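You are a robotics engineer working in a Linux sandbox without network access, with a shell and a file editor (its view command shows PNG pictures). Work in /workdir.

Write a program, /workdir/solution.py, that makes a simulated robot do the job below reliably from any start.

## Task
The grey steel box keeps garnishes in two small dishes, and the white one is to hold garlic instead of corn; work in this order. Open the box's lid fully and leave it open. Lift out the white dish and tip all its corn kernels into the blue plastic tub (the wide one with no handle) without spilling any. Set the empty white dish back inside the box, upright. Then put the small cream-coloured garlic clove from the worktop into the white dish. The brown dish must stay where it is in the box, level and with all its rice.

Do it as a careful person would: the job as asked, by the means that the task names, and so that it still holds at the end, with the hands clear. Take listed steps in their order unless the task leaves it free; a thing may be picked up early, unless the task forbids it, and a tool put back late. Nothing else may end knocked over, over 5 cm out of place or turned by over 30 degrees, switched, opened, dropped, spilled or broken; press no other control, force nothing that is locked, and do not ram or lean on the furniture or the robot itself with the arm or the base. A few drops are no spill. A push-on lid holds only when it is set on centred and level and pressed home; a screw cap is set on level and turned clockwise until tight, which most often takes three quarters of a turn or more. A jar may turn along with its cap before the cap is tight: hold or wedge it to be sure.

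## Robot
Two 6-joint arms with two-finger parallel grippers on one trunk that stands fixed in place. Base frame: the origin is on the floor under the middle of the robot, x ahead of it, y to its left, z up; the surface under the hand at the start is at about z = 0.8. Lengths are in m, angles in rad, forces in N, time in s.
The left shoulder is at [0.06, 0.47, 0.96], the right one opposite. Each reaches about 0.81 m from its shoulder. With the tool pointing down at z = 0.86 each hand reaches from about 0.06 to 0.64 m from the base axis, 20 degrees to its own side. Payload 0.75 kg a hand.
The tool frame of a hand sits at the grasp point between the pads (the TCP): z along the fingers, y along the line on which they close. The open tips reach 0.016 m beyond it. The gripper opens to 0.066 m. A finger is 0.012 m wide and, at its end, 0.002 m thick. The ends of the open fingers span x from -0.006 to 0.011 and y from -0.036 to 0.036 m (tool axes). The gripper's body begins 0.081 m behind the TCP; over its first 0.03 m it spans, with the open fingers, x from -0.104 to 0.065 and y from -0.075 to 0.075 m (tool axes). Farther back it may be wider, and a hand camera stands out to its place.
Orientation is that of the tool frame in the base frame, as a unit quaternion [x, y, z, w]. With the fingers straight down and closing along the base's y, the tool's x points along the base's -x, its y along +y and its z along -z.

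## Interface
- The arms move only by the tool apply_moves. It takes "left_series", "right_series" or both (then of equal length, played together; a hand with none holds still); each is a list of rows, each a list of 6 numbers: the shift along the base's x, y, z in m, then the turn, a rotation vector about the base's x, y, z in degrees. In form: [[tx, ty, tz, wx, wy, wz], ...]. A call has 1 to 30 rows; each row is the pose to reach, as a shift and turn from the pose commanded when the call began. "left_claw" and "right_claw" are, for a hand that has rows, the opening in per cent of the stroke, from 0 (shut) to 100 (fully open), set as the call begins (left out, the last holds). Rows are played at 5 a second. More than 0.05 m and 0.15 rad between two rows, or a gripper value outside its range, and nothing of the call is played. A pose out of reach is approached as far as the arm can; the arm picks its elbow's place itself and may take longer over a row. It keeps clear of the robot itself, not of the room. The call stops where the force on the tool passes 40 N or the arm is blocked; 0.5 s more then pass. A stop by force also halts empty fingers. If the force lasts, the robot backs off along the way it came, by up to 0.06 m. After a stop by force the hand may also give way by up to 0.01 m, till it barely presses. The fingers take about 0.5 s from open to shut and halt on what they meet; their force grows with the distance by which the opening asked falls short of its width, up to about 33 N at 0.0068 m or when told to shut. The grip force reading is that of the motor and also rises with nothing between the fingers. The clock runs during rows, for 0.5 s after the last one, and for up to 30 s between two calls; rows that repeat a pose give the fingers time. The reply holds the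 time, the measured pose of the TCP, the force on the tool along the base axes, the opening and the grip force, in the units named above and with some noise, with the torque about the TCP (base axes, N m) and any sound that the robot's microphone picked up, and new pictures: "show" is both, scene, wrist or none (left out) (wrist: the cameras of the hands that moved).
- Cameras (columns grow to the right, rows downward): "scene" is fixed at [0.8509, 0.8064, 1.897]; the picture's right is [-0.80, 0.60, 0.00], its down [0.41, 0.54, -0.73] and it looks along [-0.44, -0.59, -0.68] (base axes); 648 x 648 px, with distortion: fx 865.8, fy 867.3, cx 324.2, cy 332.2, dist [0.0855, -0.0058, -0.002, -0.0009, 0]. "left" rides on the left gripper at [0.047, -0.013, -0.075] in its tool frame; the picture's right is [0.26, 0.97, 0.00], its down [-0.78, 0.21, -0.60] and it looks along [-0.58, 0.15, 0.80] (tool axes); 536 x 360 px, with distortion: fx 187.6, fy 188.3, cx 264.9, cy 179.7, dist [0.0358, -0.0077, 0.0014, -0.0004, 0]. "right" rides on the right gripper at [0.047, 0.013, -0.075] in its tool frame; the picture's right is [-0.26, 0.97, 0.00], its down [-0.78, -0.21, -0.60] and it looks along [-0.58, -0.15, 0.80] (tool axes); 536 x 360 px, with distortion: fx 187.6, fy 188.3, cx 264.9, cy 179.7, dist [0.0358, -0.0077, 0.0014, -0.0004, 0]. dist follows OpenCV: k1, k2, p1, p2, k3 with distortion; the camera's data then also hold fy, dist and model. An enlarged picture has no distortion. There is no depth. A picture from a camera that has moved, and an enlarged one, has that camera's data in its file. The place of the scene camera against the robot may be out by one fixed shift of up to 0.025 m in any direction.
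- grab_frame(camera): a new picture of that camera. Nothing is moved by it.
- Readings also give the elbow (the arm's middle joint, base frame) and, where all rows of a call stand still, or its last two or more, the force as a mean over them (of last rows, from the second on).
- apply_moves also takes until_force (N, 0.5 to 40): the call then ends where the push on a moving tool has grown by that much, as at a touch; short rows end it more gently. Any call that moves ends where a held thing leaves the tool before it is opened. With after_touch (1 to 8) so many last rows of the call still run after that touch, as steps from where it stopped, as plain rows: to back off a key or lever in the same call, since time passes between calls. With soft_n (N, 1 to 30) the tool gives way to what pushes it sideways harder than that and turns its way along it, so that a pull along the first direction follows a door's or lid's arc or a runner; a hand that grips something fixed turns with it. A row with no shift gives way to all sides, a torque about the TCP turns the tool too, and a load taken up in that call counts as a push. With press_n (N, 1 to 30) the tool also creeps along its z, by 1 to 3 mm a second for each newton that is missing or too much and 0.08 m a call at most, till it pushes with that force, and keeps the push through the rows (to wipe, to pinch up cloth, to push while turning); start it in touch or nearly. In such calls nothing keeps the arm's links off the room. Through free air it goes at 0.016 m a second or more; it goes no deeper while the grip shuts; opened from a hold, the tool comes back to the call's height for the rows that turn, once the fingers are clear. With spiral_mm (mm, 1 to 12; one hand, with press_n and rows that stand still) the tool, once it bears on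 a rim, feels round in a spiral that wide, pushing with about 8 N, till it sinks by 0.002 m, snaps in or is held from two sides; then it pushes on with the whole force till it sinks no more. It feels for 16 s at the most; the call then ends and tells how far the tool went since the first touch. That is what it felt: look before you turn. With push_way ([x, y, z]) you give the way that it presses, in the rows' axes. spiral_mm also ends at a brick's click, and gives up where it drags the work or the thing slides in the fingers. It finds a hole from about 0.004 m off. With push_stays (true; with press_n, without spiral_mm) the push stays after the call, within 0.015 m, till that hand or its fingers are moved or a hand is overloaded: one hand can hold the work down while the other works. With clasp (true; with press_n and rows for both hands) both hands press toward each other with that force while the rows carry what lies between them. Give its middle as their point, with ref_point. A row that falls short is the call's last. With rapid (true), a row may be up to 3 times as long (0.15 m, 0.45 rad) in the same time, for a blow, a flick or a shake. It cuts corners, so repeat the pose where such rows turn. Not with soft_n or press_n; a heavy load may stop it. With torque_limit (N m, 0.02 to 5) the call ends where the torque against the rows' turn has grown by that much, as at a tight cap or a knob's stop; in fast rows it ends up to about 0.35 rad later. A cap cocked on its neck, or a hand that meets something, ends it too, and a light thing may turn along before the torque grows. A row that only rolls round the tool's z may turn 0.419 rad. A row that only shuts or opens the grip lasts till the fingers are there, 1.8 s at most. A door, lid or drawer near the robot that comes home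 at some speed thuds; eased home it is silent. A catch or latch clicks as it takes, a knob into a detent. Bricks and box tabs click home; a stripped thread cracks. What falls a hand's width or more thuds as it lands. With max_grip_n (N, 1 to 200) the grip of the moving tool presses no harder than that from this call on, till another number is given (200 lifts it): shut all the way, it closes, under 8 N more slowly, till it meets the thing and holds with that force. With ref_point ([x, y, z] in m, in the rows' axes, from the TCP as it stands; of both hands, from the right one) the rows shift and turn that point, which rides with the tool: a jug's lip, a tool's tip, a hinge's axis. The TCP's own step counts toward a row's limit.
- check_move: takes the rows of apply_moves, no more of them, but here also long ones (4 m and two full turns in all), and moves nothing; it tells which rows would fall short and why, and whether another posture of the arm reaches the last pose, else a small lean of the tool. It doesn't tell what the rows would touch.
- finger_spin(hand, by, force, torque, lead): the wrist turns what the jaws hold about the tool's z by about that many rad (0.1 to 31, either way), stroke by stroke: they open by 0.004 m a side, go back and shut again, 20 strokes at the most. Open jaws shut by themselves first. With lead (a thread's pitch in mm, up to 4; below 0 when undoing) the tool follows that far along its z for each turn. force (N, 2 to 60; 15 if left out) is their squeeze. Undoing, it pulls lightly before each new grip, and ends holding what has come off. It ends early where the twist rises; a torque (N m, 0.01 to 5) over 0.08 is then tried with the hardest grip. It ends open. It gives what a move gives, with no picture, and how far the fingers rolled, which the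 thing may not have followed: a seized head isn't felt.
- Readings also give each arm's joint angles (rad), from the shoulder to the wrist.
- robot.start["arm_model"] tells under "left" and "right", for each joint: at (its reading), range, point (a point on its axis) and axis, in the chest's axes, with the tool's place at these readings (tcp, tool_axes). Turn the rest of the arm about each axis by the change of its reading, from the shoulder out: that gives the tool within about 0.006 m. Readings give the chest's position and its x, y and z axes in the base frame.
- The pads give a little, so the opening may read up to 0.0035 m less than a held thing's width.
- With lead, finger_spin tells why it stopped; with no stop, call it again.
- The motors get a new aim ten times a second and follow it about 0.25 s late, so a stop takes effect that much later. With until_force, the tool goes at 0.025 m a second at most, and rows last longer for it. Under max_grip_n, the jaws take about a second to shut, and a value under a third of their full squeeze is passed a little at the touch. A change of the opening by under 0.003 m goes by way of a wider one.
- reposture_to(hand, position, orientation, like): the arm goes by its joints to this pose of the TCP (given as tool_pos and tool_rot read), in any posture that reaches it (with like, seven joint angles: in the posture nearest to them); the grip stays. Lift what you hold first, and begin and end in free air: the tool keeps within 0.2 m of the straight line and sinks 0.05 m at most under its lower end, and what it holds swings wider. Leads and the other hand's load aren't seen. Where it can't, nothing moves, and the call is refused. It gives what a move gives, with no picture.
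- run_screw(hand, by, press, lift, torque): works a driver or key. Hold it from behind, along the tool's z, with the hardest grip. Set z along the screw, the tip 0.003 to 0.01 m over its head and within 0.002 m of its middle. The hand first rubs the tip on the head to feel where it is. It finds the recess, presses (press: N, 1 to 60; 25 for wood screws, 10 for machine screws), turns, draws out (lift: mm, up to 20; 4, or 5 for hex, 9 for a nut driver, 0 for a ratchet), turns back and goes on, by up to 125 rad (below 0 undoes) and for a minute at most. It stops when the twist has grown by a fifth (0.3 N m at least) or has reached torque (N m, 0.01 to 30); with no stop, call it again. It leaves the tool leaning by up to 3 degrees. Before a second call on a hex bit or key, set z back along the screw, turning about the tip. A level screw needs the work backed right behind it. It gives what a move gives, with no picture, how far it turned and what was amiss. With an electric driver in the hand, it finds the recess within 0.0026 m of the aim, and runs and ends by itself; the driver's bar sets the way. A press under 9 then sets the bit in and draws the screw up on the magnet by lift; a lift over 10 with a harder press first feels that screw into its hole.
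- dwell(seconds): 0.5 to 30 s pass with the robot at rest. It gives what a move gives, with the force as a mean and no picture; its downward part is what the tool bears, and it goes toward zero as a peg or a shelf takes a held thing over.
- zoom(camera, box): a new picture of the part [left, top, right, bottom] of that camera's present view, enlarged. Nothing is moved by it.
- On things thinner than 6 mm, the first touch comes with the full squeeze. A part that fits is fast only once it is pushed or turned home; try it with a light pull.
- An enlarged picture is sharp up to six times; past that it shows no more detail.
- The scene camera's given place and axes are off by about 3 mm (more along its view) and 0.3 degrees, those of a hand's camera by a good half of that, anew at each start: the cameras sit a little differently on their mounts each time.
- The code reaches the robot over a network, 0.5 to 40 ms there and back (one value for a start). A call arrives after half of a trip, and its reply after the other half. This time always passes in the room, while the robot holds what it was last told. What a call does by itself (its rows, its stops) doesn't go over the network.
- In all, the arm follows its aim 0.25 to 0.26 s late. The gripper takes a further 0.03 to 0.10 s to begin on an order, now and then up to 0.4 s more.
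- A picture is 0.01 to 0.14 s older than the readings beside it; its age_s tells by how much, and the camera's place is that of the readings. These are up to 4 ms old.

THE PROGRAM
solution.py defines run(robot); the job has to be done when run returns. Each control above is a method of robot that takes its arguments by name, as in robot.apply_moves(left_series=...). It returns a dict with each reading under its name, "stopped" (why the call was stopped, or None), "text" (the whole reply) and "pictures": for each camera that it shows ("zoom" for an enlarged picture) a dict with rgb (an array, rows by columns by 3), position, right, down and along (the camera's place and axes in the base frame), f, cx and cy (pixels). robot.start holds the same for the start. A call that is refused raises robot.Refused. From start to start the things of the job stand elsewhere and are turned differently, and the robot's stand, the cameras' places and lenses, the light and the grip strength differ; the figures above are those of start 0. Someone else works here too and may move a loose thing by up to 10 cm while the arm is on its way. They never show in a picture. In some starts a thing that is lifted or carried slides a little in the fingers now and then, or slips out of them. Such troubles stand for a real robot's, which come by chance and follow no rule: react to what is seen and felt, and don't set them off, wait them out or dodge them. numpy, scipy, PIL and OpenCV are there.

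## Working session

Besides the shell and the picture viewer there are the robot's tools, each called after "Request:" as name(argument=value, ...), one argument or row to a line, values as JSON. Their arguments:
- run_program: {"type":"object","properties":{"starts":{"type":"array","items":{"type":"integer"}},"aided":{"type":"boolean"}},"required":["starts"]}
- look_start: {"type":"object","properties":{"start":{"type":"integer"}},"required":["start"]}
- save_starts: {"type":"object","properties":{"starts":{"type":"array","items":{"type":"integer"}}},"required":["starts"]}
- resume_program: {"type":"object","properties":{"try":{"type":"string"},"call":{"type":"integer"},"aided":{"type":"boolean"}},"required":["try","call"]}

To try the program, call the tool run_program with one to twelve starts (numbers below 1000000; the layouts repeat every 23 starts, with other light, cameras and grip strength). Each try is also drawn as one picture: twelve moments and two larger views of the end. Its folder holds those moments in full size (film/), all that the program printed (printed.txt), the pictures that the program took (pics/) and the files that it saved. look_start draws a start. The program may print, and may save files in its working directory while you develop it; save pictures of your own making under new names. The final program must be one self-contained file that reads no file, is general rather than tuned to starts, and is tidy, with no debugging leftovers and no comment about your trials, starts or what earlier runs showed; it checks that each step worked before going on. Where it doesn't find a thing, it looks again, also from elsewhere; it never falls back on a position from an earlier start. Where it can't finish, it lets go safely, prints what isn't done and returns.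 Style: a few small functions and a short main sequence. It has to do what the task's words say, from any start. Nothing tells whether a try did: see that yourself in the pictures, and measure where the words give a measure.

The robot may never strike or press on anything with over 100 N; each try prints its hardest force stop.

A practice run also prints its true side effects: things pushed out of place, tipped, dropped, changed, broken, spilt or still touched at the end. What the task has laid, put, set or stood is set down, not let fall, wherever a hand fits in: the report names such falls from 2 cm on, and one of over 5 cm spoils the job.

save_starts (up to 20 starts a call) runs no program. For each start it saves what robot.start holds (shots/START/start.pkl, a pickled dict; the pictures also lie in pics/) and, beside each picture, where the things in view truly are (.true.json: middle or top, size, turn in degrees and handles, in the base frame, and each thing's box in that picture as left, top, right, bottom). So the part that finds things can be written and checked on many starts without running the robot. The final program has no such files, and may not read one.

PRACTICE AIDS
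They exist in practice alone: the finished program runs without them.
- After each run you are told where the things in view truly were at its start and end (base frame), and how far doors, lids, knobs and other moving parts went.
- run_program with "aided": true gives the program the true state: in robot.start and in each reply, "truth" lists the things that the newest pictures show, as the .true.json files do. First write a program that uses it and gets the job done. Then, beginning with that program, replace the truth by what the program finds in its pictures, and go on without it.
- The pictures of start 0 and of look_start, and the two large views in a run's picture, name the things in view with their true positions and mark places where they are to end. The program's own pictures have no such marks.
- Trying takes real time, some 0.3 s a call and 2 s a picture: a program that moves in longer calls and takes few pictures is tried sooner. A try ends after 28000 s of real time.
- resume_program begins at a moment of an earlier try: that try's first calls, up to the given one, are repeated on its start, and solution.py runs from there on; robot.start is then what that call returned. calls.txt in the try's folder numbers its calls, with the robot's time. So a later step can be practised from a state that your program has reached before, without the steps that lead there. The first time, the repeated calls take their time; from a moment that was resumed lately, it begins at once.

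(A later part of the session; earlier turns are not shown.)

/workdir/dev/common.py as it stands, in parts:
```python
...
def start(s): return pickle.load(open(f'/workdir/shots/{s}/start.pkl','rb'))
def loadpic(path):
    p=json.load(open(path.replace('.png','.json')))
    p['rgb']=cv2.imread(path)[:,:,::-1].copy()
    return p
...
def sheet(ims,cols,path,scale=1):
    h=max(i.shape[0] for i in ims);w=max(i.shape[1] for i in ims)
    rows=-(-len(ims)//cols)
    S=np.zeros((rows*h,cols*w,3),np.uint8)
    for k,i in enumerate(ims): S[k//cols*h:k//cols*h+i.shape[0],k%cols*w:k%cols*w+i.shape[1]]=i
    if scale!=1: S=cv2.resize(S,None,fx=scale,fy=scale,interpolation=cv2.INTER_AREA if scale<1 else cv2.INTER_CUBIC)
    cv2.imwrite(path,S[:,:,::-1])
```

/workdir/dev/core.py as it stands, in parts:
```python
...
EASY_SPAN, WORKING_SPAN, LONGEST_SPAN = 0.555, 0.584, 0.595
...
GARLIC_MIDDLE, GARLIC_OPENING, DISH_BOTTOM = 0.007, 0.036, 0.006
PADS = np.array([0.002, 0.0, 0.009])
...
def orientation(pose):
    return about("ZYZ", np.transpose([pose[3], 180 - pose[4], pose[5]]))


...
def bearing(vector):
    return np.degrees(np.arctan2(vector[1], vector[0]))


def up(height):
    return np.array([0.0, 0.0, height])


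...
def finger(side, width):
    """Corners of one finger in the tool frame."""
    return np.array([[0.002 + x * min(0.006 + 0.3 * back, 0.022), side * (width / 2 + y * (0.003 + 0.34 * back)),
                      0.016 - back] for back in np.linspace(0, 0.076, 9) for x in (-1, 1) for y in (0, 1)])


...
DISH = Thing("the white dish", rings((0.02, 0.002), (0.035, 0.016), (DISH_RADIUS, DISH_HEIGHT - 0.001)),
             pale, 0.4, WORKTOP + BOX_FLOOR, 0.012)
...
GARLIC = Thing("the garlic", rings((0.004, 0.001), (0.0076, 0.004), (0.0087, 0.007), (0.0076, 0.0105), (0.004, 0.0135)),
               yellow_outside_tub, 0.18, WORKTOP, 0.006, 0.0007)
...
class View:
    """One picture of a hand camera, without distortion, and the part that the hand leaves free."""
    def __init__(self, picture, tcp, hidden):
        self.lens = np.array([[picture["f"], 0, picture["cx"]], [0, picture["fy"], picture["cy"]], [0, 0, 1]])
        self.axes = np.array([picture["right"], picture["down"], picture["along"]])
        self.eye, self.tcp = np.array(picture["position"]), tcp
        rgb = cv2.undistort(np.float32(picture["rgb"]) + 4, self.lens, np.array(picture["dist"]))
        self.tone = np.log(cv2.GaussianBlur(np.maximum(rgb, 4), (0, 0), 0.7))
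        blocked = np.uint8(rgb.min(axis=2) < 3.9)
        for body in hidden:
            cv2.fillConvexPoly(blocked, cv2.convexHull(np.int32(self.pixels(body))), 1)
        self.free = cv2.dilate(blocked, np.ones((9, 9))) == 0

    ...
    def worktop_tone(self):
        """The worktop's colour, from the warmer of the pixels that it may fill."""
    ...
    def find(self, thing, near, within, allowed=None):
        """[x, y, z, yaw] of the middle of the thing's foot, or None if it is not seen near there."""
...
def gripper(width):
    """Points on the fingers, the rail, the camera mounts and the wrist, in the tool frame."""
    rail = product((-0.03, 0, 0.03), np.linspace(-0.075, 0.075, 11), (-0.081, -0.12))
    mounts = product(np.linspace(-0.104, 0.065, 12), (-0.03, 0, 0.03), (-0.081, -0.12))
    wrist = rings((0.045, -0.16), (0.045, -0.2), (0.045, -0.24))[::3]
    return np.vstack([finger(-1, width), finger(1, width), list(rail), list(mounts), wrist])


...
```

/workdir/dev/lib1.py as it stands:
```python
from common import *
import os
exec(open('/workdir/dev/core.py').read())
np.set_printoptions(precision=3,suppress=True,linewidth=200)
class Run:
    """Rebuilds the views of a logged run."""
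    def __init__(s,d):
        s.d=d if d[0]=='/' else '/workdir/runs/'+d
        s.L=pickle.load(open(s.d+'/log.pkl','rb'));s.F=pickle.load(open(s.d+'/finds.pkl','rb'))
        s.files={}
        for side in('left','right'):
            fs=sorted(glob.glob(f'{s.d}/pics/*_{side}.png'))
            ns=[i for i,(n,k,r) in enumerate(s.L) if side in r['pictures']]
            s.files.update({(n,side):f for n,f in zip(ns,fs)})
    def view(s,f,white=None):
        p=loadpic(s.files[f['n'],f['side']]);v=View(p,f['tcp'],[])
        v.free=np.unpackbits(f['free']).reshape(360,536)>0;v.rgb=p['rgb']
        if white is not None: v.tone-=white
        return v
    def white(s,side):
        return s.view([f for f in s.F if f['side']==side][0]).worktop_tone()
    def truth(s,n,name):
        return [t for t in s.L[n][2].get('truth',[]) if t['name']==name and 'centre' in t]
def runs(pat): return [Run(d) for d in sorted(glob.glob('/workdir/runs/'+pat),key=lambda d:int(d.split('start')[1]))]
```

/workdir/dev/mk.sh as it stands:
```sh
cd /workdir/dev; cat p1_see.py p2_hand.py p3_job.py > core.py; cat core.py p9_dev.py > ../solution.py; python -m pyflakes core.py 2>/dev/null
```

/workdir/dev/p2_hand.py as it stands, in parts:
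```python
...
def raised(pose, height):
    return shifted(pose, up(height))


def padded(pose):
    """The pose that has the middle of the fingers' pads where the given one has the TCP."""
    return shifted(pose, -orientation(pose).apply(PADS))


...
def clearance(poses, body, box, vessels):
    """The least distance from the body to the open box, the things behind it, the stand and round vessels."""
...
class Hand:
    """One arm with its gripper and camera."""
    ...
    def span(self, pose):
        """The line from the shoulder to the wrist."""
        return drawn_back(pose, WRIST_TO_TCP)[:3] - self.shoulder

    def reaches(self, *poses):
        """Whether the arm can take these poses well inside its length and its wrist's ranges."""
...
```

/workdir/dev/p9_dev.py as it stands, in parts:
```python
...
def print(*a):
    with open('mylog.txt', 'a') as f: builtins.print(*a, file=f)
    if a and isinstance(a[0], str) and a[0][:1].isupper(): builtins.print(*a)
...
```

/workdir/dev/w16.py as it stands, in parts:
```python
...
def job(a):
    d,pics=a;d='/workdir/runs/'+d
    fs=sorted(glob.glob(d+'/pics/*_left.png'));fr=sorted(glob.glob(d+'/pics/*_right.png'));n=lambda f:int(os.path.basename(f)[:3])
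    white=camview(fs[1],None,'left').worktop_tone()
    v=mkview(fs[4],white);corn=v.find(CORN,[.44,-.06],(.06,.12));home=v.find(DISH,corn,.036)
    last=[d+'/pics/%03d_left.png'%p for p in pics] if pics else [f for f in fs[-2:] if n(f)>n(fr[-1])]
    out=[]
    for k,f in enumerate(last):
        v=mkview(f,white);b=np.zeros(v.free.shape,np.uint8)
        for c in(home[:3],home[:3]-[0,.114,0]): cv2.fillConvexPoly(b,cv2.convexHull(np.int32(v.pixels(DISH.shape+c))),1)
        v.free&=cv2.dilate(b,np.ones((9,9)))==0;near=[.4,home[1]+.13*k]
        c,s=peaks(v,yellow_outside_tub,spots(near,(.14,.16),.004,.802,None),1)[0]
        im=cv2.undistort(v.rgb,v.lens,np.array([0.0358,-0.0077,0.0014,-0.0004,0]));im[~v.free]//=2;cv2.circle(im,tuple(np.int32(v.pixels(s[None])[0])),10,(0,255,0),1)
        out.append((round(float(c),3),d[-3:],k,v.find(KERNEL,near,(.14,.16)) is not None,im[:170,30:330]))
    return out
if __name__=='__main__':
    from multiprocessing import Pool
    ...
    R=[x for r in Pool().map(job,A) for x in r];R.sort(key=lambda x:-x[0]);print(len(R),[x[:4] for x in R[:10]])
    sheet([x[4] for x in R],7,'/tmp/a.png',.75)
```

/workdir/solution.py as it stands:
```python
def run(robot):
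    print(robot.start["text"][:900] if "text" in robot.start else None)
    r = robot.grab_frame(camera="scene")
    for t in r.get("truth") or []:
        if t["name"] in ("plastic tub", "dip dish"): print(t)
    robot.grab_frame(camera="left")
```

```bash
cd /workdir; cp dev/core.py solution.py; cd dev; python - <<'E'
from lib1 import *
import json
d='/workdir/runs/050_start265/pics/'
ims=[]
for n in ('048','083','095','098'):
    a=cv2.imread(d+n+'_left.png')[:,:,::-1].copy();cv2.putText(a,n,(4,16),0,.5,(0,255,0),1);ims.append(a)
    j=json.load(open(d+n+'_left.json'));print(n,{k:j[k] for k in j if k in('position','along','t','age_s')})
sheet(ims,2,'/tmp/a.png')
E
```

```text
048 {'position': [0.3214, -0.0352, 1.0229], 'along': [0.7756, -0.1635, -0.6096], 'age_s': 0.024}
083 {'position': [0.4174, 0.2265, 1.0389], 'along': [-0.6754, -0.4168, -0.6084], 'age_s': 0.031}
095 {'position': [0.3499, 0.2071, 1.2079], 'along': [0.5912, 0.1909, -0.7836], 'age_s': 0.036}
098 {'position': [0.3181, -0.0377, 1.0406], 'along': [0.7873, -0.1144, -0.6058], 'age_s': 0.041}
```

View /tmp/a.png

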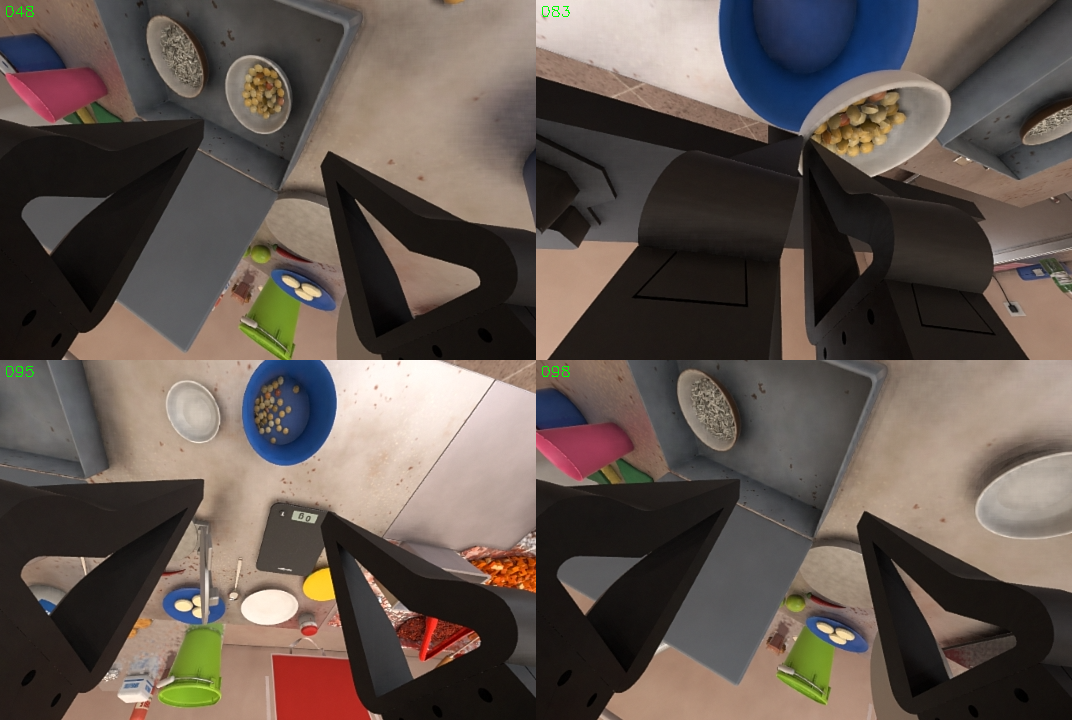

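```bash
cd /workdir; sh dev/mk.sh; sed -n 60,80p runs/050_start264/calls.txt | tr '\n' ';'
```

```text
60 87.6 s apply_moves;61 89.4 s apply_moves;62 92.3 s apply_moves;63 96.6 s apply_moves;64 96.7 s grab_frame;65 99.9 s apply_moves;66 103.8 s apply_moves;67 107.4 s apply_moves;68 112.3 s apply_moves;69 113.1 s apply_moves;70 113.8 s apply_moves;71 114.5 s apply_moves;72 115.3 s apply_moves;73 116.0 s apply_moves;74 116.8 s apply_moves;75 117.5 s apply_moves;76 118.2 s apply_moves;77 119.0 s apply_moves;78 119.7 s apply_moves;79 120.5 s apply_moves;80 121.2 s apply_moves;
```

Request:
run_program(
  starts=[265],
  aided=true,
)

```text
start 265: the program ran to its end; ended at 240 s after 161 calls; force stops 3, the hardest at 40 N; side effects: none; picture: runs/053_start265/film.png
truly, at the start (base frame, m): cash box lid middle [0.429, -0.17, 0.873], turned to -0.0 degrees (shut 0.0, open 100.0); plastic tub middle [0.374, 0.176, 0.845], turned -26.0 degrees; garlic clove middle [0.32, 0.0, 0.807], turned 30.0 degrees; cash box hook middle [0.331, -0.181, 0.834], turned to 80.0 degrees (shut 0.0, open 80.0); cash box middle [0.43, -0.17, 0.832], turned -90.0 degrees; press lever middle [0.65, -0.15, 0.997], turned to 115.0 degrees (shut -14.0, open 115.0); press plate middle [0.647, 0.165, 0.933], turned to 105.0 degrees (shut 0.0, open 105.0)
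truly, at the end (base frame, m): cash box lid middle [0.546, -0.173, 0.953], turned to 100.0 degrees (shut 0.0, open 100.0); dip dish middle [0.433, -0.124, 0.819], turned -94.0 degrees; plastic tub middle [0.374, 0.176, 0.845], turned -26.0 degrees; cash box top [0.433, -0.173, 0.804], turned -90.0 degrees; garlic clove middle [0.431, -0.123, 0.819], turned 52.0 degrees; dip dish middle [0.432, -0.233, 0.819], turned -90.0 degrees; cash box hook middle [0.333, -0.183, 0.834], turned to 80.0 degrees (shut 0.0, open 80.0); cash box middle [0.433, -0.173, 0.832], turned -90.0 degrees; plastic cup middle [0.57, -0.5, 0.854], turned -90.0 degrees; press lever middle [0.65, -0.15, 0.997], turned to 115.0 degrees (shut -14.0, open 115.0); press plate middle [0.647, 0.165, 0.933], turned to 105.0 degrees (shut 0.0, open 105.0); kitchen scale middle [0.63, 0.37, 0.809], turned -90.0 degrees; enamel mug middle [0.57, -0.64, 0.84], turned -70.0 degrees
truly, parts that move: cash box lid turns from 0 (shut) to 100 (open) degrees: -0 at the start, -0 to 100 on the way, 100 at the end; cash box hook turns from 0 (shut) to 80 (open) degrees: 80 at the start, 80 to 80 on the way, 80 at the end; press lever turns from -14 (shut) to 115 (open) degrees: 115 at the start, 115 to 115 on the way, 115 at the end; press plate turns from 0 (shut) to 105 (open) degrees: 105 at the start, 105 to 105 on the way, 105 at the end; kitchen scale tare button slides from 0 (shut) to 2 (open) mm: -0 at the start, -0 to -0 on the way, -0 at the end
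```

```bash
cd /workdir; cp dev/core.py solution.py; grep -n -A28 "best the white dish" runs/053_start265/mylog.txt | cut -c1-230 | head -50; python - <<'E'
import pickle,numpy as np
L=pickle.load(open('/workdir/runs/053_start265/log.pkl','rb'))
for i,(n,k,r) in enumerate(L):
    if r.get('stopped') or 60<=i<=72:
        if 'left_tool_pos' in r: print(i,round(r['t'],1),len(k.get('left_series',[])),r['left_tool_pos'],r['left_ft_force'],r['left_joint angles'],(r['stopped'] or '')[:90])
E
```

```text
32:best the white dish 1.7 [ -0.04    0.006   0.033 -58.279  30.     39.721]
33-39 l t73 to [ 0.3646 -0.0809  0.9168] [-58.  30.  40.] err [-1.7  5.6  3.8] F [ 3. -5.  7.] w 0.0212  
34-  see 40 l the white dish [ 0.4305 -0.1212  0.8115  0.4616] vs truth [-2.5 -3.2  7.5] [0.0, -0.22, -1.03]
35-47 l glide [ 0.3773 -0.0943  0.8878] err [0.7 0.6 0.1] w 0.0212 [[-3,0,-6 0,-1,0 0,-1,1 0,1,2 0,2,-3 1,0,0 1,1,0]]
36-  see 48 l the white dish [ 0.4302 -0.1202  0.8107 -2.7336] vs truth [-2.8 -2.2  6.7] [0.0, -0.25, -1.08]
37-54 l glide [ 0.3828 -0.1027  0.8679] err [ 0.  -0.3  0.7] w 0.0212 [[1,1,0 1,-1,0 0,1,0 1,-1,0 0,0,2 0,0,1]]
38-  see 55 l the white dish [ 0.4307 -0.1216  0.8113  0.6031] vs truth [-2.3 -3.6  7.3] [0.0, -0.33, -1.13]
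39-61 l glide [ 0.3906 -0.1159  0.8443] err [-0.1 -0.4  0.7] w 0.0212 [[-1,2,-3 0,-1,0 -1,0,0 0,0,0 0,0,0 0,0,1]]
40-62 l grip 0 w 0.0034 moved [ 0.7 -1.1  0.3]
41-63 l t94 to [ 0.3949 -0.1227  0.9861] [-58.  30.  40.] err [-11.7  18.8 -30.1] F [ 18. -32.   1.] w 0.0034  
42-best the tub 21.5 -127.99
43-stop 64 stopped in row 2 (left hand): the force on the tool passed its limit a
44-stop 65 stopped in row 3 (left hand): the force on the tool passed its limit a
45-stop 66 stopped in row 4 (left hand): the force on the tool passed its limit a
46-67 l t101 to [0.3596 0.1967 0.9872] [-128.   15.   40.] err [ 2.6 -5.8 -8.4] F [ 15. -12.  -0.] w 0.0034  
47-  see 68 l the tub [ 0.3802  0.1772  0.7958 -0.9334] vs truth [ 6.2  1.2 -4.2] [0.0, 0.79, 0.01]
48-69 l t104 to [0.3577 0.1989 0.973 ] [-128.  -48.   40.] err [-1.9 -0.3  3.1] F [-8. 14. -3.] w 0.0034  
49-70 l t108 to [0.327  0.1596 0.9569] [-128.  -92.   40.] err [ 0.6 -0.9  3.2] F [-4. 14.  2.] w 0.0035  
50-71 l t112 to [0.3587 0.2003 0.9863] [-128.   15.   40.] err [ 2.3 -2.8 -8. ] F [10. -8. -1.] w 0.003  
51-72 l t116 to [ 0.3899 -0.116   0.9244] [-58.  30.  40.] err [ 0.1 -0.6 -9.3] F [ 11. -17.   4.] w 0.002  
52-84 l glide [ 0.3899 -0.116   0.8414] err [-0.3 -0.2  2.6] w 0.0021 [[-1,0,-3 -1,-1,5 -1,-1,4 0,-2,6 1,1,-1 1,1,0 1,0,1 1,0,-1 0,1,-2 0,0,3 0,0,3 0,0,-8]]
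53-85 l grip 0.018 w 0.0184 moved [-0.1  0.1  0.1]
54-86 l t130 to [ 0.3889 -0.1154  0.9316] [-58.  30.  40.] err [ -1.3   2.8 -36.6] F [-2.  3. -9.] w 0.0184  
55-87 l t134 to [ 0.3869 -0.0589  0.9629] [-58.  30. -58.] err [ -2.8  -0.7 -26.5] F [-3.  5. -8.] w 0.0184  
56-88 l grip 0.066 w 0.0656 moved [ 0.3 -0.2  1.1]
57-  see 89 l the white dish [ 0.4324 -0.1241  0.8094  1.2929] vs truth [-5.6 -5.1  5.4] [0.0, -0.12, -1.03]
58-yellow 0
59-91 l t139 to [0.3802 0.1772 1.04  ] [-42.   0. -42.] err [ 3.7 -6.2 -8.3] F [ 14. -14.   2.] w 0.0656  
60-  see 92 l the tub [ 0.3763  0.1737  0.7981 -2.2287] vs truth [ 2.3 -2.3 -1.9] [0.0, 0.65, 0.01]
60 88.2 1 [0.3897, -0.1149, 0.846] [-17.9, 29.5, -0.8] [1.058, 0.979, 0.0, 0.782, -0.003, 0.887, -0.654] 
61 88.9 1 [0.3905, -0.1163, 0.845] [-9.6, 17.3, 1.9] [1.058, 0.986, 0.0, 0.77, -0.003, 0.89, -0.656] 
62 90.7 5 [0.3912, -0.1174, 0.8453] [1.6, -3.4, 4.0] [1.058, 0.986, 0.0, 0.77, -0.003, 0.881, -0.656] 
63 93.6 12 [0.3832, -0.1039, 0.956] [17.9, -32.4, 1.2] [1.058, 0.895, 0.0, 0.562, 0.0, 1.222, -0.66] 
64 94.6 16 [0.3815, -0.0972, 0.9606] [-18.3, 30.0, -8.9] [1.049, 0.852, 0.0, 0.628, 0.017, 1.203, -0.686] stopped in row 2 (left hand): the force on the tool passed its limit at 40 N (the readings
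65 95.7 17 [0.3811, -0.0929, 0.9529] [-16.9, 29.7, -8.3] [1.045, 0.82, 0.0, 0.714, 0.023, 1.15, -0.744] stopped in row 3 (left hand): the force on the tool passed its limit at 40 N (the readings
66 96.9 18 [0.3819, -0.0932, 0.949] [-4.1, 7.7, 1.5] [1.045, 0.806, 0.0, 0.759, 0.021, 1.105, -0.745] stopped in row 4 (left hand): the force on the tool passed its limit at 40 N (the readings
67 101.1 18 [0.3622, 0.1909, 0.9788] [15.1, -12.5, -0.1] [0.609, 0.225, 0.0, 1.578, 0.288, 1.396, -2.367] 
69 104.3 10 [0.3558, 0.1986, 0.9761] [-7.5, 14.3, -2.6] [1.077, 0.349, 0.0, 1.587, -0.719, 1.602, -1.733] 
70 108.2 17 [0.3276, 0.1587, 0.9601] [-3.5, 13.5, 2.4] [1.271, 0.757, 0.0, 1.449, -1.183, 2.054, -1.55] 
71 111.8 15 [0.361, 0.1975, 0.9783] [10.5, -7.6, -0.8] [0.604, 0.209, 0.0, 1.599, 0.274, 1.389, -2.374] 
72 116.4 20 [0.39, -0.1166, 0.9151] [10.6, -16.9, 4.4] [1.065, 0.925, 0.0, 0.656, -0.024, 1.051, -0.639] 
```

View /workdir/runs/050_start267/film.png

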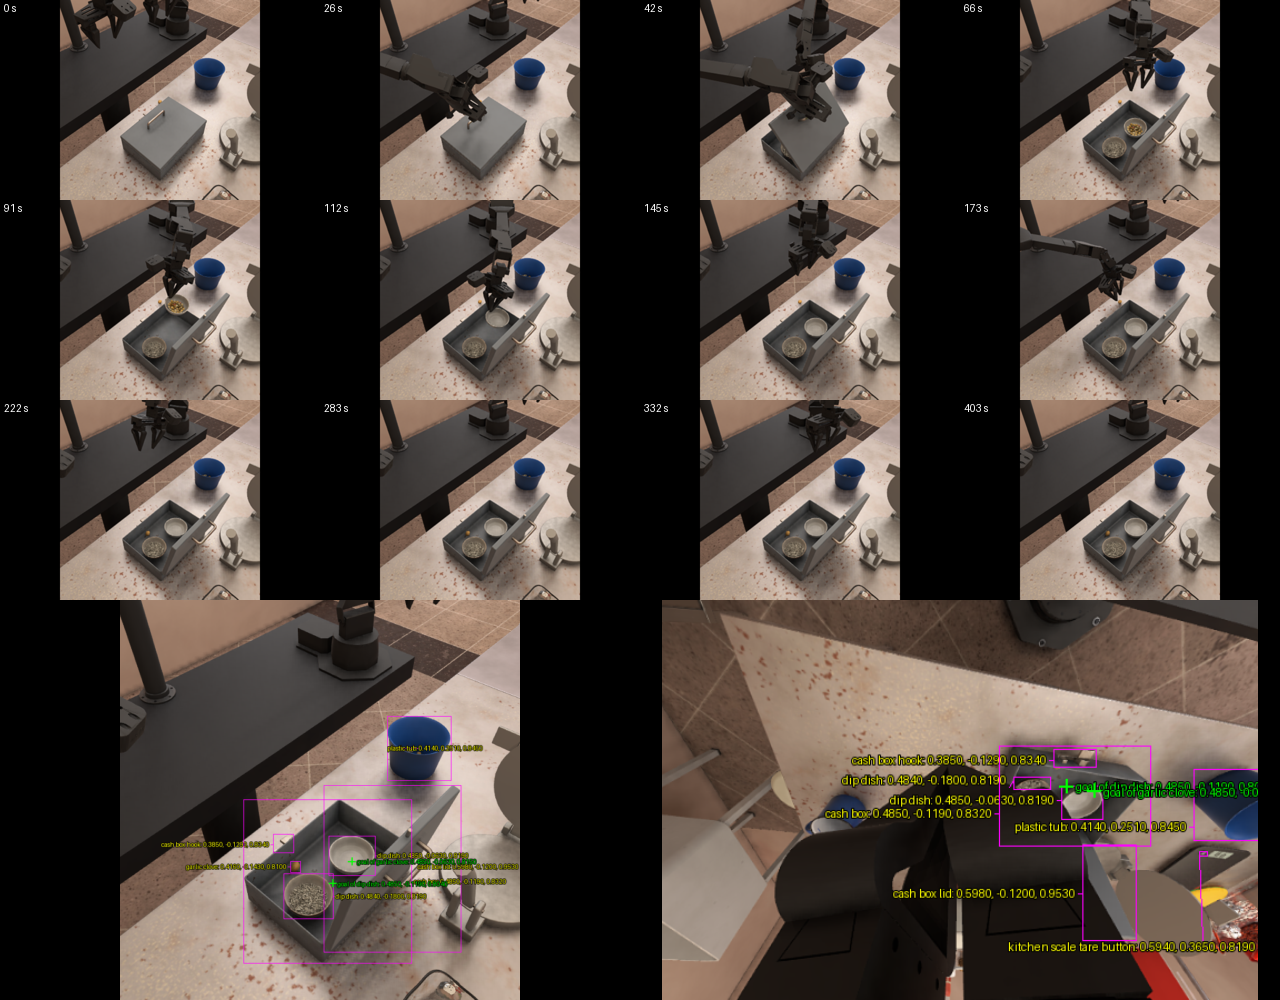

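```bash
cd /workdir; ls runs/050_start267/pics/*.png | xargs -n1 basename | tr '\n' ' '; echo; ls runs/050_start271/pics/*.png | xargs -n1 basename | tr '\n' ' '; echo; grep -n grab runs/050_start267/calls.txt | cut -d: -f2 | cut -d' ' -f1,2 | tr '\n' ';'
```

```text
000_left.png 000_right.png 000_scene.png 005_left.png 008_left.png 012_right.png 014_right.png 039_left.png 042_left.png 044_left.png 047_left.png 048_left.png 050_left.png 059_left.png 066_left.png 078_left.png 106_left.png 107_left.png 109_left.png 110_left.png 113_left.png 114_left.png 116_left.png 119_left.png 124_right.png 126_right.png 136_right.png 141_right.png 151_right.png 160_left.png 161_left.png 163_left.png 165_left.png 168_left.png 170_left.png 173_left.png 178_left.png 179_left.png 181_left.png 183_left.png 185_left.png 188_left.png 192_left.png 193_left.png 195_left.png 198_left.png 200_left.png 202_left.png 207_left.png 208_left.png 210_left.png 212_left.png 215_left.png 217_left.png 219_left.png 224_left.png 225_left.png 227_left.png 229_left.png 232_left.png 234_left.png 238_left.png 239_left.png 242_left.png 244_left.png 246_left.png 248_left.png 253_left.png 254_left.png 256_left.png 258_left.png 260_left.png 263_left.png 265_left.png 
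000_left.png 000_right.png 000_scene.png 005_left.png 008_left.png 012_right.png 014_right.png 039_left.png 042_left.png 044_left.png 047_left.png 048_left.png 051_left.png 061_left.png 068_left.png 080_left.png 106_left.png 107_left.png 110_left.png 111_left.png 113_left.png 114_left.png 116_left.png 119_left.png 124_right.png 127_right.png 134_right.png 139_left.png 140_left.png 142_left.png 145_left.png 150_right.png 153_right.png 162_right.png 168_right.png 176_right.png 179_right.png 187_right.png 194_right.png 201_right.png 204_right.png 213_right.png 219_right.png 227_right.png 230_right.png 237_right.png 244_right.png 252_right.png 257_left.png 258_left.png 261_left.png 263_left.png 268_right.png 271_right.png 280_right.png 286_right.png 293_right.png 296_right.png 305_right.png 311_right.png 317_right.png 320_right.png 327_right.png 335_right.png 341_right.png 344_right.png 352_right.png 359_right.png 365_right.png 370_left.png 371_left.png 373_left.png 376_left.png 380_right.png 383_right.png 392_right.png 399_right.png 407_right.png 415_left.png 416_left.png 419_left.png 421_left.png 
4 10.1;6 12.4;9 20.2;11 24.3;30 56.7;32 58.6;34 62.1;36 66.0;37 66.6;39 70.8;47 76.5;53 80.9;63 94.8;86 129.4;87 130.2;89 133.1;90 133.9;92 136.9;93 137.5;95 139.7;97 145.0;101 157.8;103 163.1;112 169.6;117 173.3;126 179.6;133 197.9;134 198.7;136 200.9;138 205.7;140 211.0;142 217.1;144 222.3;148 234.8;149 235.4;151 237.7;153 241.5;155 246.1;157 251.8;161 261.3;162 261.9;164 264.1;166 268.7;168 273.4;170 278.4;174 287.9;175 288.4;177 290.6;179 295.0;181 298.6;183 302.9;185 308.3;189 320.0;190 320.6;192 322.8;194 326.9;196 331.7;198 337.3;202 346.8;203 347.4;205 349.7;207 353.6;209 358.3;211 363.1;215 372.6;216 373.2;218 375.4;220 379.8;222 384.2;224 389.4;226 394.7;
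```

```bash
cd /workdir/dev; python - <<'E'
from lib1 import *
import json
ims=[]
for s,ns in (('267',('151_right','160_left','163_left','165_left','168_left','170_left')),('271',('134_right','168_right','194_right','227_right','365_right','371_left'))):
  d=f'/workdir/runs/050_start{s}/pics/'
  for n in ns:
    a=cv2.imread(d+n+'.png')[:220,30:480,::-1].copy();cv2.putText(a,s+' '+n,(4,16),0,.5,(0,255,0),1);ims.append(a)
    j=json.load(open(d+n+'.json'));print(n,j['position'])
sheet(ims,3,'/tmp/a.png')
E
```

```text
151_right [0.2732, 0.0033, 0.8701]
160_left [0.3626, 0.015, 1.0163]
163_left [0.2801, 0.0612, 1.1189]
165_left [0.2243, 0.063, 1.1246]
168_left [0.3259, 0.0847, 1.1297]
170_left [0.2653, 0.1565, 1.1336]
134_right [0.2236, -0.0047, 0.9307]
168_right [0.2431, 0.0065, 0.8962]
194_right [0.2391, 0.003, 0.8929]
227_right [0.2473, -0.0002, 0.8724]
365_right [0.2332, 0.0061, 0.8609]
371_left [0.3281, 0.0352, 1.037]
```

View /tmp/a.png

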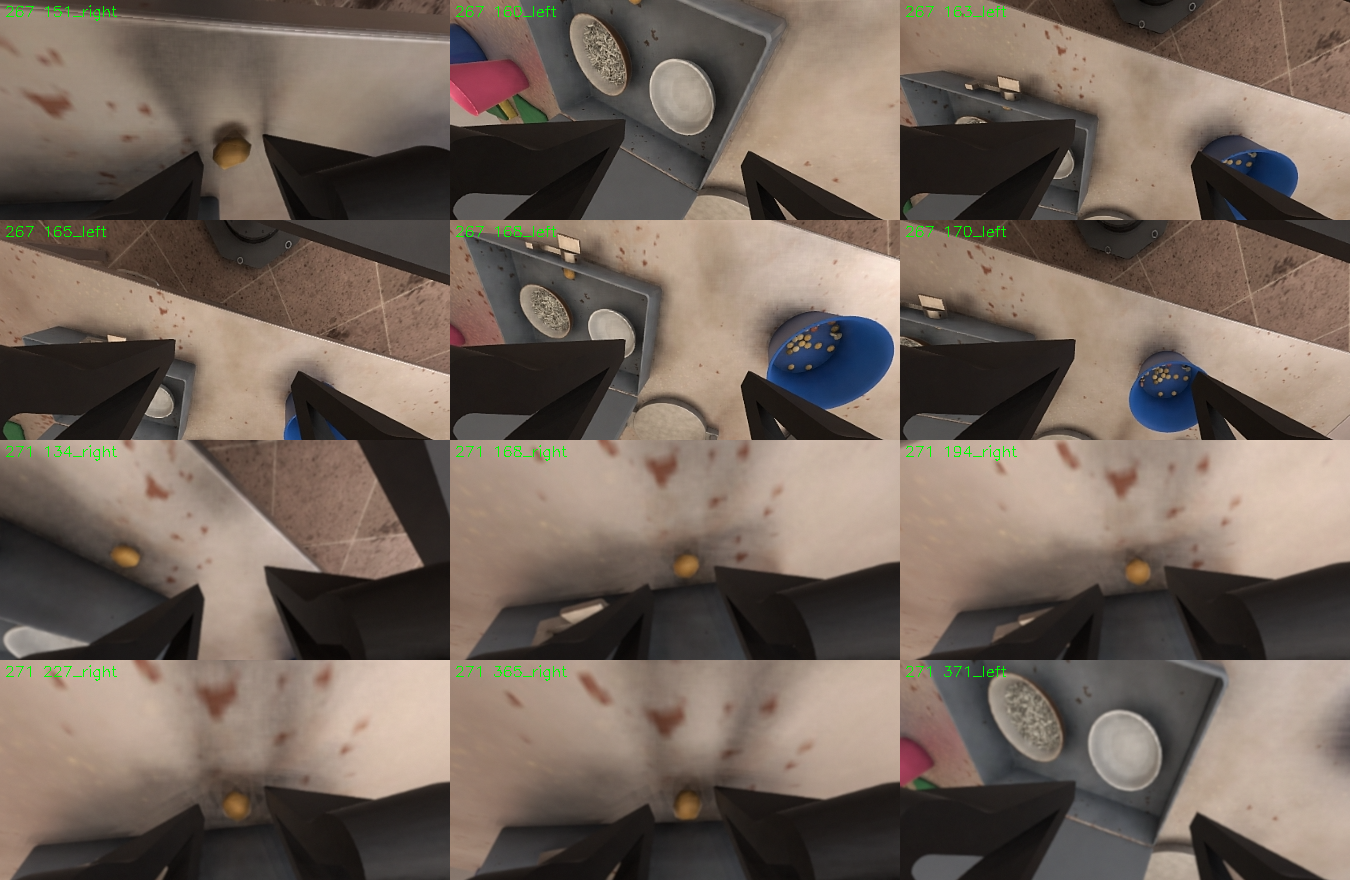

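```bash
cd /workdir; sh dev/mk.sh; cat dev/p8_lean.py; cat dev/p8_practice.py; cat dev/lg.sh; cat dev/t2.py | head -40
```

```text
# practice: leaning garlic picks with different depths of the last glide
def _run(robot):
    left, right = Hand(robot, 'left'), Hand(robot, 'right'); withdraw(left, right)
    box = left.search(BOX, left.search(BOX, [0.43, -0.1], 0.16, 0.24), 0.04, 0.2)
    tub = left.search(TUB, [0.4, 0.22], 0.2, 0.22)
    for hand, lean, depth in [(right, 40, .01), (right, 40, .019), (right, 30, .01), (right, 30, .019), (right, 40, .015), (right, 40, .01), (right, 40, .019), (right, 40, .015)]:
        try:
            g = left.search(GARLIC, [0.34, 0.05], (0.13, 0.33), 0.25); left.park()
            g = hand.search(GARLIC, g, 0.03, 0.15)
            opts = [o for o in reach_options(hand, g[:3] + up(GARLIC_MIDDLE), GARLIC_OPENING, box, [(TUB, tub)]) if o[1][4] == lean]
            pick = shifted(best_of(opts, 'it'), -g[:3]); thing = GARLIC; out = []
            for _ in range(2):
                g = hand.home_in(thing, g, pick, GARLIC_OPENING)
                hand.glide(raised(shifted(pick, g[:3]), -depth), way=up(-1))
                tips = hand.fingertips(); thing = GARLIC._replace(foot=np.clip(tips, WORKTOP - 0.006, WORKTOP + 0.006))
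                g = hand.look().find(thing, g, 0.018)
                if g is None: raise Failure('gone')
                astray = g[:3] + up(GARLIC_MIDDLE) - hand.position - hand.rotation.apply(PADS); a = hand.rotation.inv().apply(astray)
                out.append(np.round(np.r_[tips - .8, tips - g[2], a] * 1000, 1).tolist())
                if np.all(np.abs(a) < (0.0065, 0.007, 0.0033)): break
                pick = shifted(pick, np.clip(astray / 2, -0.003, 0.003) * [1, 1, 0]); hand.move(raised(hand.pose, LIFT))
            else:
                print('R', lean, depth, out, 'no grip'); withdraw(hand); continue
            hand.grip(0, force=7); w = hand.width; hand.hold(GARLIC.shape + g[:3], np.r_[hand.position, pick[3:]])
            hand.move(raised(hand.pose, .04), step=.015)
            print('R', lean, depth, out, w, hand.width)
            hand.glide(raised(hand.berth, 0.001), way=up(-1)); hand.release(); hand.park()
        except Failure as f:
            print('R', lean, depth, f); withdraw(left, right)

# practice: set the dish on the worktop instead of finishing the pour, then look round and stop
_pour = pour
class _End(Exception): pass
def pour(hand, pinch, job):
    if _S.get('placed'): return _pour(hand, pinch, job)
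    _S['placed'] = 1
    rng = np.random.default_rng(int(job.tub[0]*1e5))
    if rng.random() < 0.4: _pour(hand, pinch, job); hand.move(raised(hand.berth, CARRY))
    body = np.vstack([gripper(0.02), hand.load])
    garlic = [t['centre'] for _, _, q in hand.robot.log for t in q.get('truth', []) if t['name'] == 'garlic clove'][-1]
    for k in range(900):
        spot = np.array([rng.uniform(0.35 if k < 450 else 0.28, 0.48), rng.uniform(job.box[1], job.tub[1]+0.03), WORKTOP])
        pose = shifted(pinch, spot)
        if hand.reaches(pose, raised(pose, CARRY)) and clearance([pose, raised(pose, .05)], body, job.box, [(TUB, job.tub)]) > 0.006 and norm(spot[:2]-garlic[:2]) > .055 and np.any(np.abs(spot[:2]-job.box[:2]) > BOX_HALF+.05): break
    print('Placed', spot)
    hand.berth = pose; hand.set_down()
    if _LOOK_ONLY:
        near = (job.home + job.tub) / 2 - [0.04, 0, 0, 0]
        for p, d in [(near[:2]+s, .15) for s in ((0, 0), (-0.06, 0), (0.07, 0), (-0.03, 0.12), (-0.03, -0.12))] + [(spot[:2], .15), (spot[:2], .08)]:
            hand.travel(hand.vantage(np.r_[p, .83], d), opening=FULL_OPENING); hand.look().find(DISH_ON_WORKTOP, spot, 0.024)
        pickle.dump(job.__dict__, open('job.pkl', 'wb'))
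        raise _End()
    raise Failure('practice')
# lg.sh run pattern after [before]
grep -m1 -B${4:-0} -A$3 "$2" /workdir/runs/$1/mylog.txt | sed -e 's/  */ /g; s/\[ /[/g; s/ \]/]/g; s/the //; s/vs truth/e/; s/0\.\([0-9]\)/.\1/g' | cut -c1-170
from lib1 import *
import sys,builtins
class Fake:
    def __init__(s,st): s.start=st
out=[]
def print(*a): out.append(a)
for s in range(23):
    T=truth(s);L=Hand(Fake(start(s)),'left');R=Hand(Fake(start(s)),'right')
    g=lambda n:np.r_[T[n]['centre'][:2],.8,0]
    job=SimpleNamespace(pinch_room=.011,box=g('cash box'),tub=g('plastic tub'));job.dish=job.box+[0,.058,.008,0];job.brown_dish=job.box+[0,-.058,.004,0]
    line=f'{s} box{(job.box[:2]*100).round().astype(int)} tub{(job.tub[:2]*100).round().astype(int)}'
    try:
        o=plan_pinch(L,job);line+=f' | side {bearing(o)%360:.0f} {o[3:].round().astype(int)} room {clearance([shifted(o,job.dish[:3])],gripper(PINCH_OPENING),job.box,[(TUB,job.tub)])*1000:.0f}'
        L.pose=raised(shifted(o,job.dish[:3]),CARRY);L.load=orientation(o).inv().apply(DISH.shape*[1.15,1.15,1]-o[:3])
        h=plan_pour(L,o,job);line+=f' pour {h:.0f} {clearance(pouring_poses(o,job.tub,h),gripper(.004),job.box,[(TUB,job.tub)])*1000:.0f}'
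    except Failure as e: line+=str(e)
    builtins.print(line)
```

Request:
run_program(
  starts=[271],
  aided=true,
)

```text
start 271: the program ran to its end; ended at 271 s after 195 calls; force stops 0; side effects: none; picture: runs/054_start271/film.png
truly, at the start (base frame, m): cash box lid middle [0.429, -0.07, 0.873], turned to -0.0 degrees (shut 0.0, open 100.0); plastic tub middle [0.339, 0.264, 0.845], turned 45.0 degrees; garlic clove middle [0.275, 0.055, 0.807], turned -106.0 degrees; cash box hook middle [0.331, -0.081, 0.834], turned to 80.0 degrees (shut 0.0, open 80.0); cash box middle [0.43, -0.07, 0.832], turned -90.0 degrees; press plate middle [0.647, 0.265, 0.933], turned to 105.0 degrees (shut 0.0, open 105.0); press lever middle [0.65, -0.05, 0.997], turned to 115.0 degrees (shut -14.0, open 115.0)
truly, at the end (base frame, m): cash box lid middle [0.544, -0.071, 0.953], turned to 100.0 degrees (shut 0.0, open 100.0); dip dish middle [0.427, -0.019, 0.819], turned -158.0 degrees; plastic tub middle [0.339, 0.264, 0.845], turned 45.0 degrees; cash box top [0.431, -0.072, 0.804], turned -90.0 degrees; garlic clove middle [0.43, -0.016, 0.819], turned -77.0 degrees; dip dish middle [0.431, -0.132, 0.819], turned -90.0 degrees; plastic cup middle [0.57, -0.4, 0.854], turned -90.0 degrees; press plate middle [0.647, 0.265, 0.933], turned to 105.0 degrees (shut 0.0, open 105.0); cash box hook middle [0.331, -0.083, 0.834], turned to 80.0 degrees (shut 0.0, open 80.0); enamel mug middle [0.57, -0.54, 0.84], turned -70.0 degrees; cash box middle [0.431, -0.072, 0.832], turned -90.0 degrees; kitchen scale middle [0.63, 0.47, 0.809], turned -90.0 degrees
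truly, parts that move: cash box lid turns from 0 (shut) to 100 (open) degrees: -0 at the start, -0 to 100 on the way, 100 at the end; cash box hook turns from 0 (shut) to 80 (open) degrees: 80 at the start, 80 to 80 on the way, 80 at the end; press plate turns from 0 (shut) to 105 (open) degrees: 105 at the start, 105 to 105 on the way, 105 at the end; press lever turns from -14 (shut) to 115 (open) degrees: 115 at the start, 115 to 115 on the way, 115 at the end; kitchen scale tare button slides from 0 (shut) to 2 (open) mm: -0 at the start, -0 to -0 on the way, -0 at the end
Trouble: what the left hand held slipped out
```

```bash
cd /workdir; cp dev/core.py solution.py; cd dev; cat > x1.py <<'E'
from lib1 import *
import json,sys
d='/workdir/runs/050_start271/pics/'
CAM={'right':(np.array([0.047,0.013,-0.075]),np.array([[-0.26,0.97,0],[-0.78,-0.21,-0.6],[-0.58,-0.15,0.8]]))}
def mk(n):
    p=loadpic(d+n+'_right.png');pos,ax=CAM['right'];A=np.array([p['right'],p['down'],p['along']])
    R=Rotation.align_vectors(A,ax)[0];tcp=np.array(p['position'])-R.apply(pos)
    return p,R,tcp
p,R,t=mk('012');white=View(p,t,[]).worktop_tone()
ims=[]
for n in '176 201 227 252 293 317 341 365'.split():
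    p,R,t=mk(n);v=View(p,t,[R.apply(finger(s,.036))+t for s in(-1,1)]);v.tone-=white
    tips=t[2]+R.apply(gripper(.036))[:,2].min();th=GARLIC._replace(foot=np.clip(tips,.794,.806))
    g=v.find(th,t+R.apply(PADS),.024);a=R.inv().apply(g[:3]+up(GARLIC_MIDDLE)-t-R.apply(PADS))
    print(n,R.as_euler('ZYZ',degrees=True).round(),t.round(4),'tips',round(tips,4),'g',g.round(4),'astray',(a*1000).round(1))
    im=p['rgb'][60:220,170:390].copy();im=cv2.resize(im,None,fx=1.5,fy=1.5);cv2.putText(im,n,(4,16),0,.5,(0,255,0),1);ims.append(im)
sheet(ims,4,'/tmp/a.png')
E
python x1.py
```

```text
176 [-28. 160. -29.] [ 0.319 -0.02   0.818] tips 0.7973 g [ 0.321 -0.019  0.796 -0.494] astray [0.9 3.  6.2]
201 [-27. 160. -28.] [ 0.318 -0.024  0.819] tips 0.7977 g [ 0.317 -0.022  0.796 -1.637] astray [3.5 3.6 4.7]
227 [-27. 160. -29.] [ 0.315 -0.022  0.818] tips 0.7975 g [ 0.317 -0.023  0.796  1.4  ] astray [0.9 1.8 6.1]
252 [-27. 160. -29.] [ 0.318 -0.024  0.819] tips 0.7976 g [ 0.317 -0.023  0.796 -1.235] astray [3.6 3.1 4.9]
293 [-28. 150. -29.] [ 0.314 -0.023  0.819] tips 0.7969 g [ 0.318 -0.025  0.795  0.22 ] astray [2.  3.2 7.9]
317 [-28. 150. -29.] [ 0.32  -0.026  0.819] tips 0.7968 g [ 0.318 -0.024  0.795 -0.933] astray [7.5 5.5 4.6]
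341 [-28. 150. -30.] [ 0.307 -0.019  0.82 ] tips 0.797 g [ 0.312 -0.022  0.796  0.306] astray [1.  1.2 7.7]
365 [-28. 150. -30.] [ 0.308 -0.02   0.82 ] tips 0.7971 g [ 0.312 -0.022  0.797  1.689] astray [1.4 2.6 7. ]
```

View /tmp/a.png

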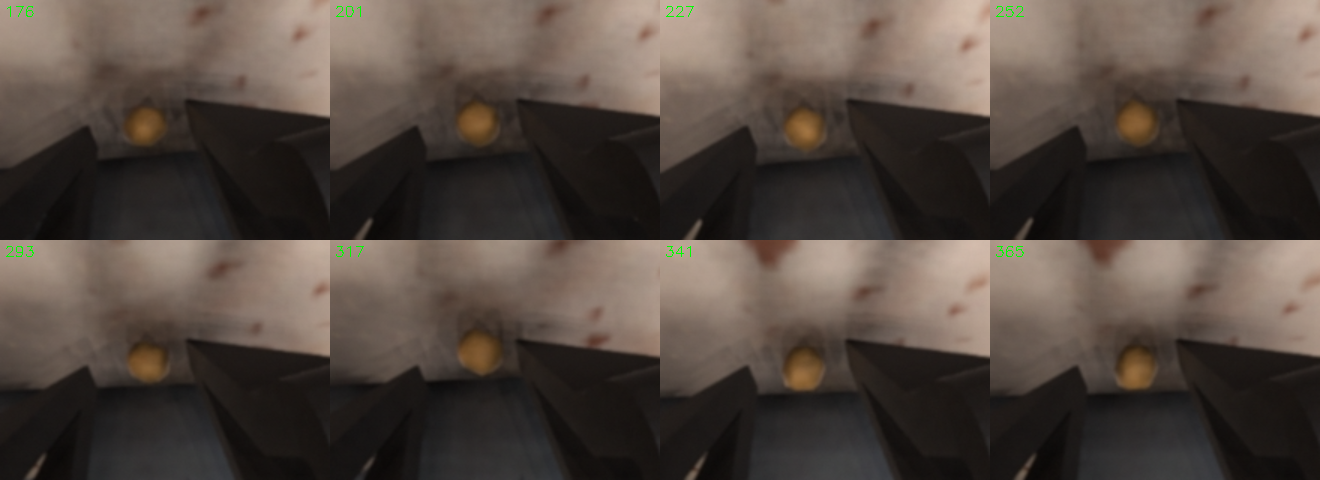

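```bash
cd /workdir/dev; nproc; cat > x2.py <<'E'
from lib1 import *
import sys,builtins
from multiprocessing import Pool
class Fake:
    def __init__(s,st): s.start=st
H=[Hand(Fake(start(0)),s) for s in('left','right')]
def opts(hand,point,opening,box,vessels):
    toward=bearing(point-hand.shoulder);body=gripper(opening);out=[]
    sight=np.linspace([0.047,-0.013*hand.outward,-0.1],PADS,12)
    for lean,veer,spin in product((0,10,20,30,40),range(-180,180,15),range(-150,151,15)):
        pose=padded(np.r_[point,toward+veer,lean,veer+spin]);slant=abs(orientation(pose).apply([0,1,0])[2])
        if (lean or not veer) and slant<0.26 and hand.reaches(pose,raised(pose,.05)):
            room=clearance([pose],body,box,vessels);see=clearance([pose],sight,box,[])
            stretch=max(norm(hand.span(pose))+.03-EASY_SPAN,0)
            out.append((room,see,lean,veer,spin,slant,stretch))
    return np.array(out).reshape(-1,7)
def one(a):
    box,p=a;box=np.r_[box,.8,0];v=[(DISH,box+[0,s*.058,.004,0]) for s in(-1,1)]
    return a,[opts(h,np.array(p),GARLIC_OPENING,box,v) for h in H]
if __name__=='__main__':
    print(sorted({tuple(np.round(truth(s)['cash box']['centre'][:2],2)) for s in range(23)}))
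    jobs=[]
    for box in[(.43,-.07),(.43,-.17),(.48,-.12)]:
        for x,y in product((-.14,-.115,-.1),(-.09,-.04,.03,.06,.1,.135)): jobs.append((box,(box[0]+x,box[1]+y,.807)))
        for x,y in product((-.06,0),(.135,.15,.18)): jobs.append((box,(box[0]+x,box[1]+y,.807)))
        for x,y in product((-.078,-.069,-.055,-.03,.03,.055,.075),(-.11,-.06,-.025,0,.025,.06,.11)):
            if min(np.hypot(x,y-.058),np.hypot(x,y+.058))>.042: jobs.append((box,(box[0]+x,box[1]+y,.811)))
    with Pool() as P: pickle.dump(P.map(one,jobs),open('x2.pkl','wb'))
E
time python x2.py
```

```text
2
[(np.float64(0.43), np.float64(-0.17)), (np.float64(0.43), np.float64(-0.12)), (np.float64(0.43), np.float64(-0.07)), (np.float64(0.43), np.float64(-0.02)), (np.float64(0.48), np.float64(-0.12))]
real	5m31.679s
user	10m45.522s
sys	0m0.416s
```

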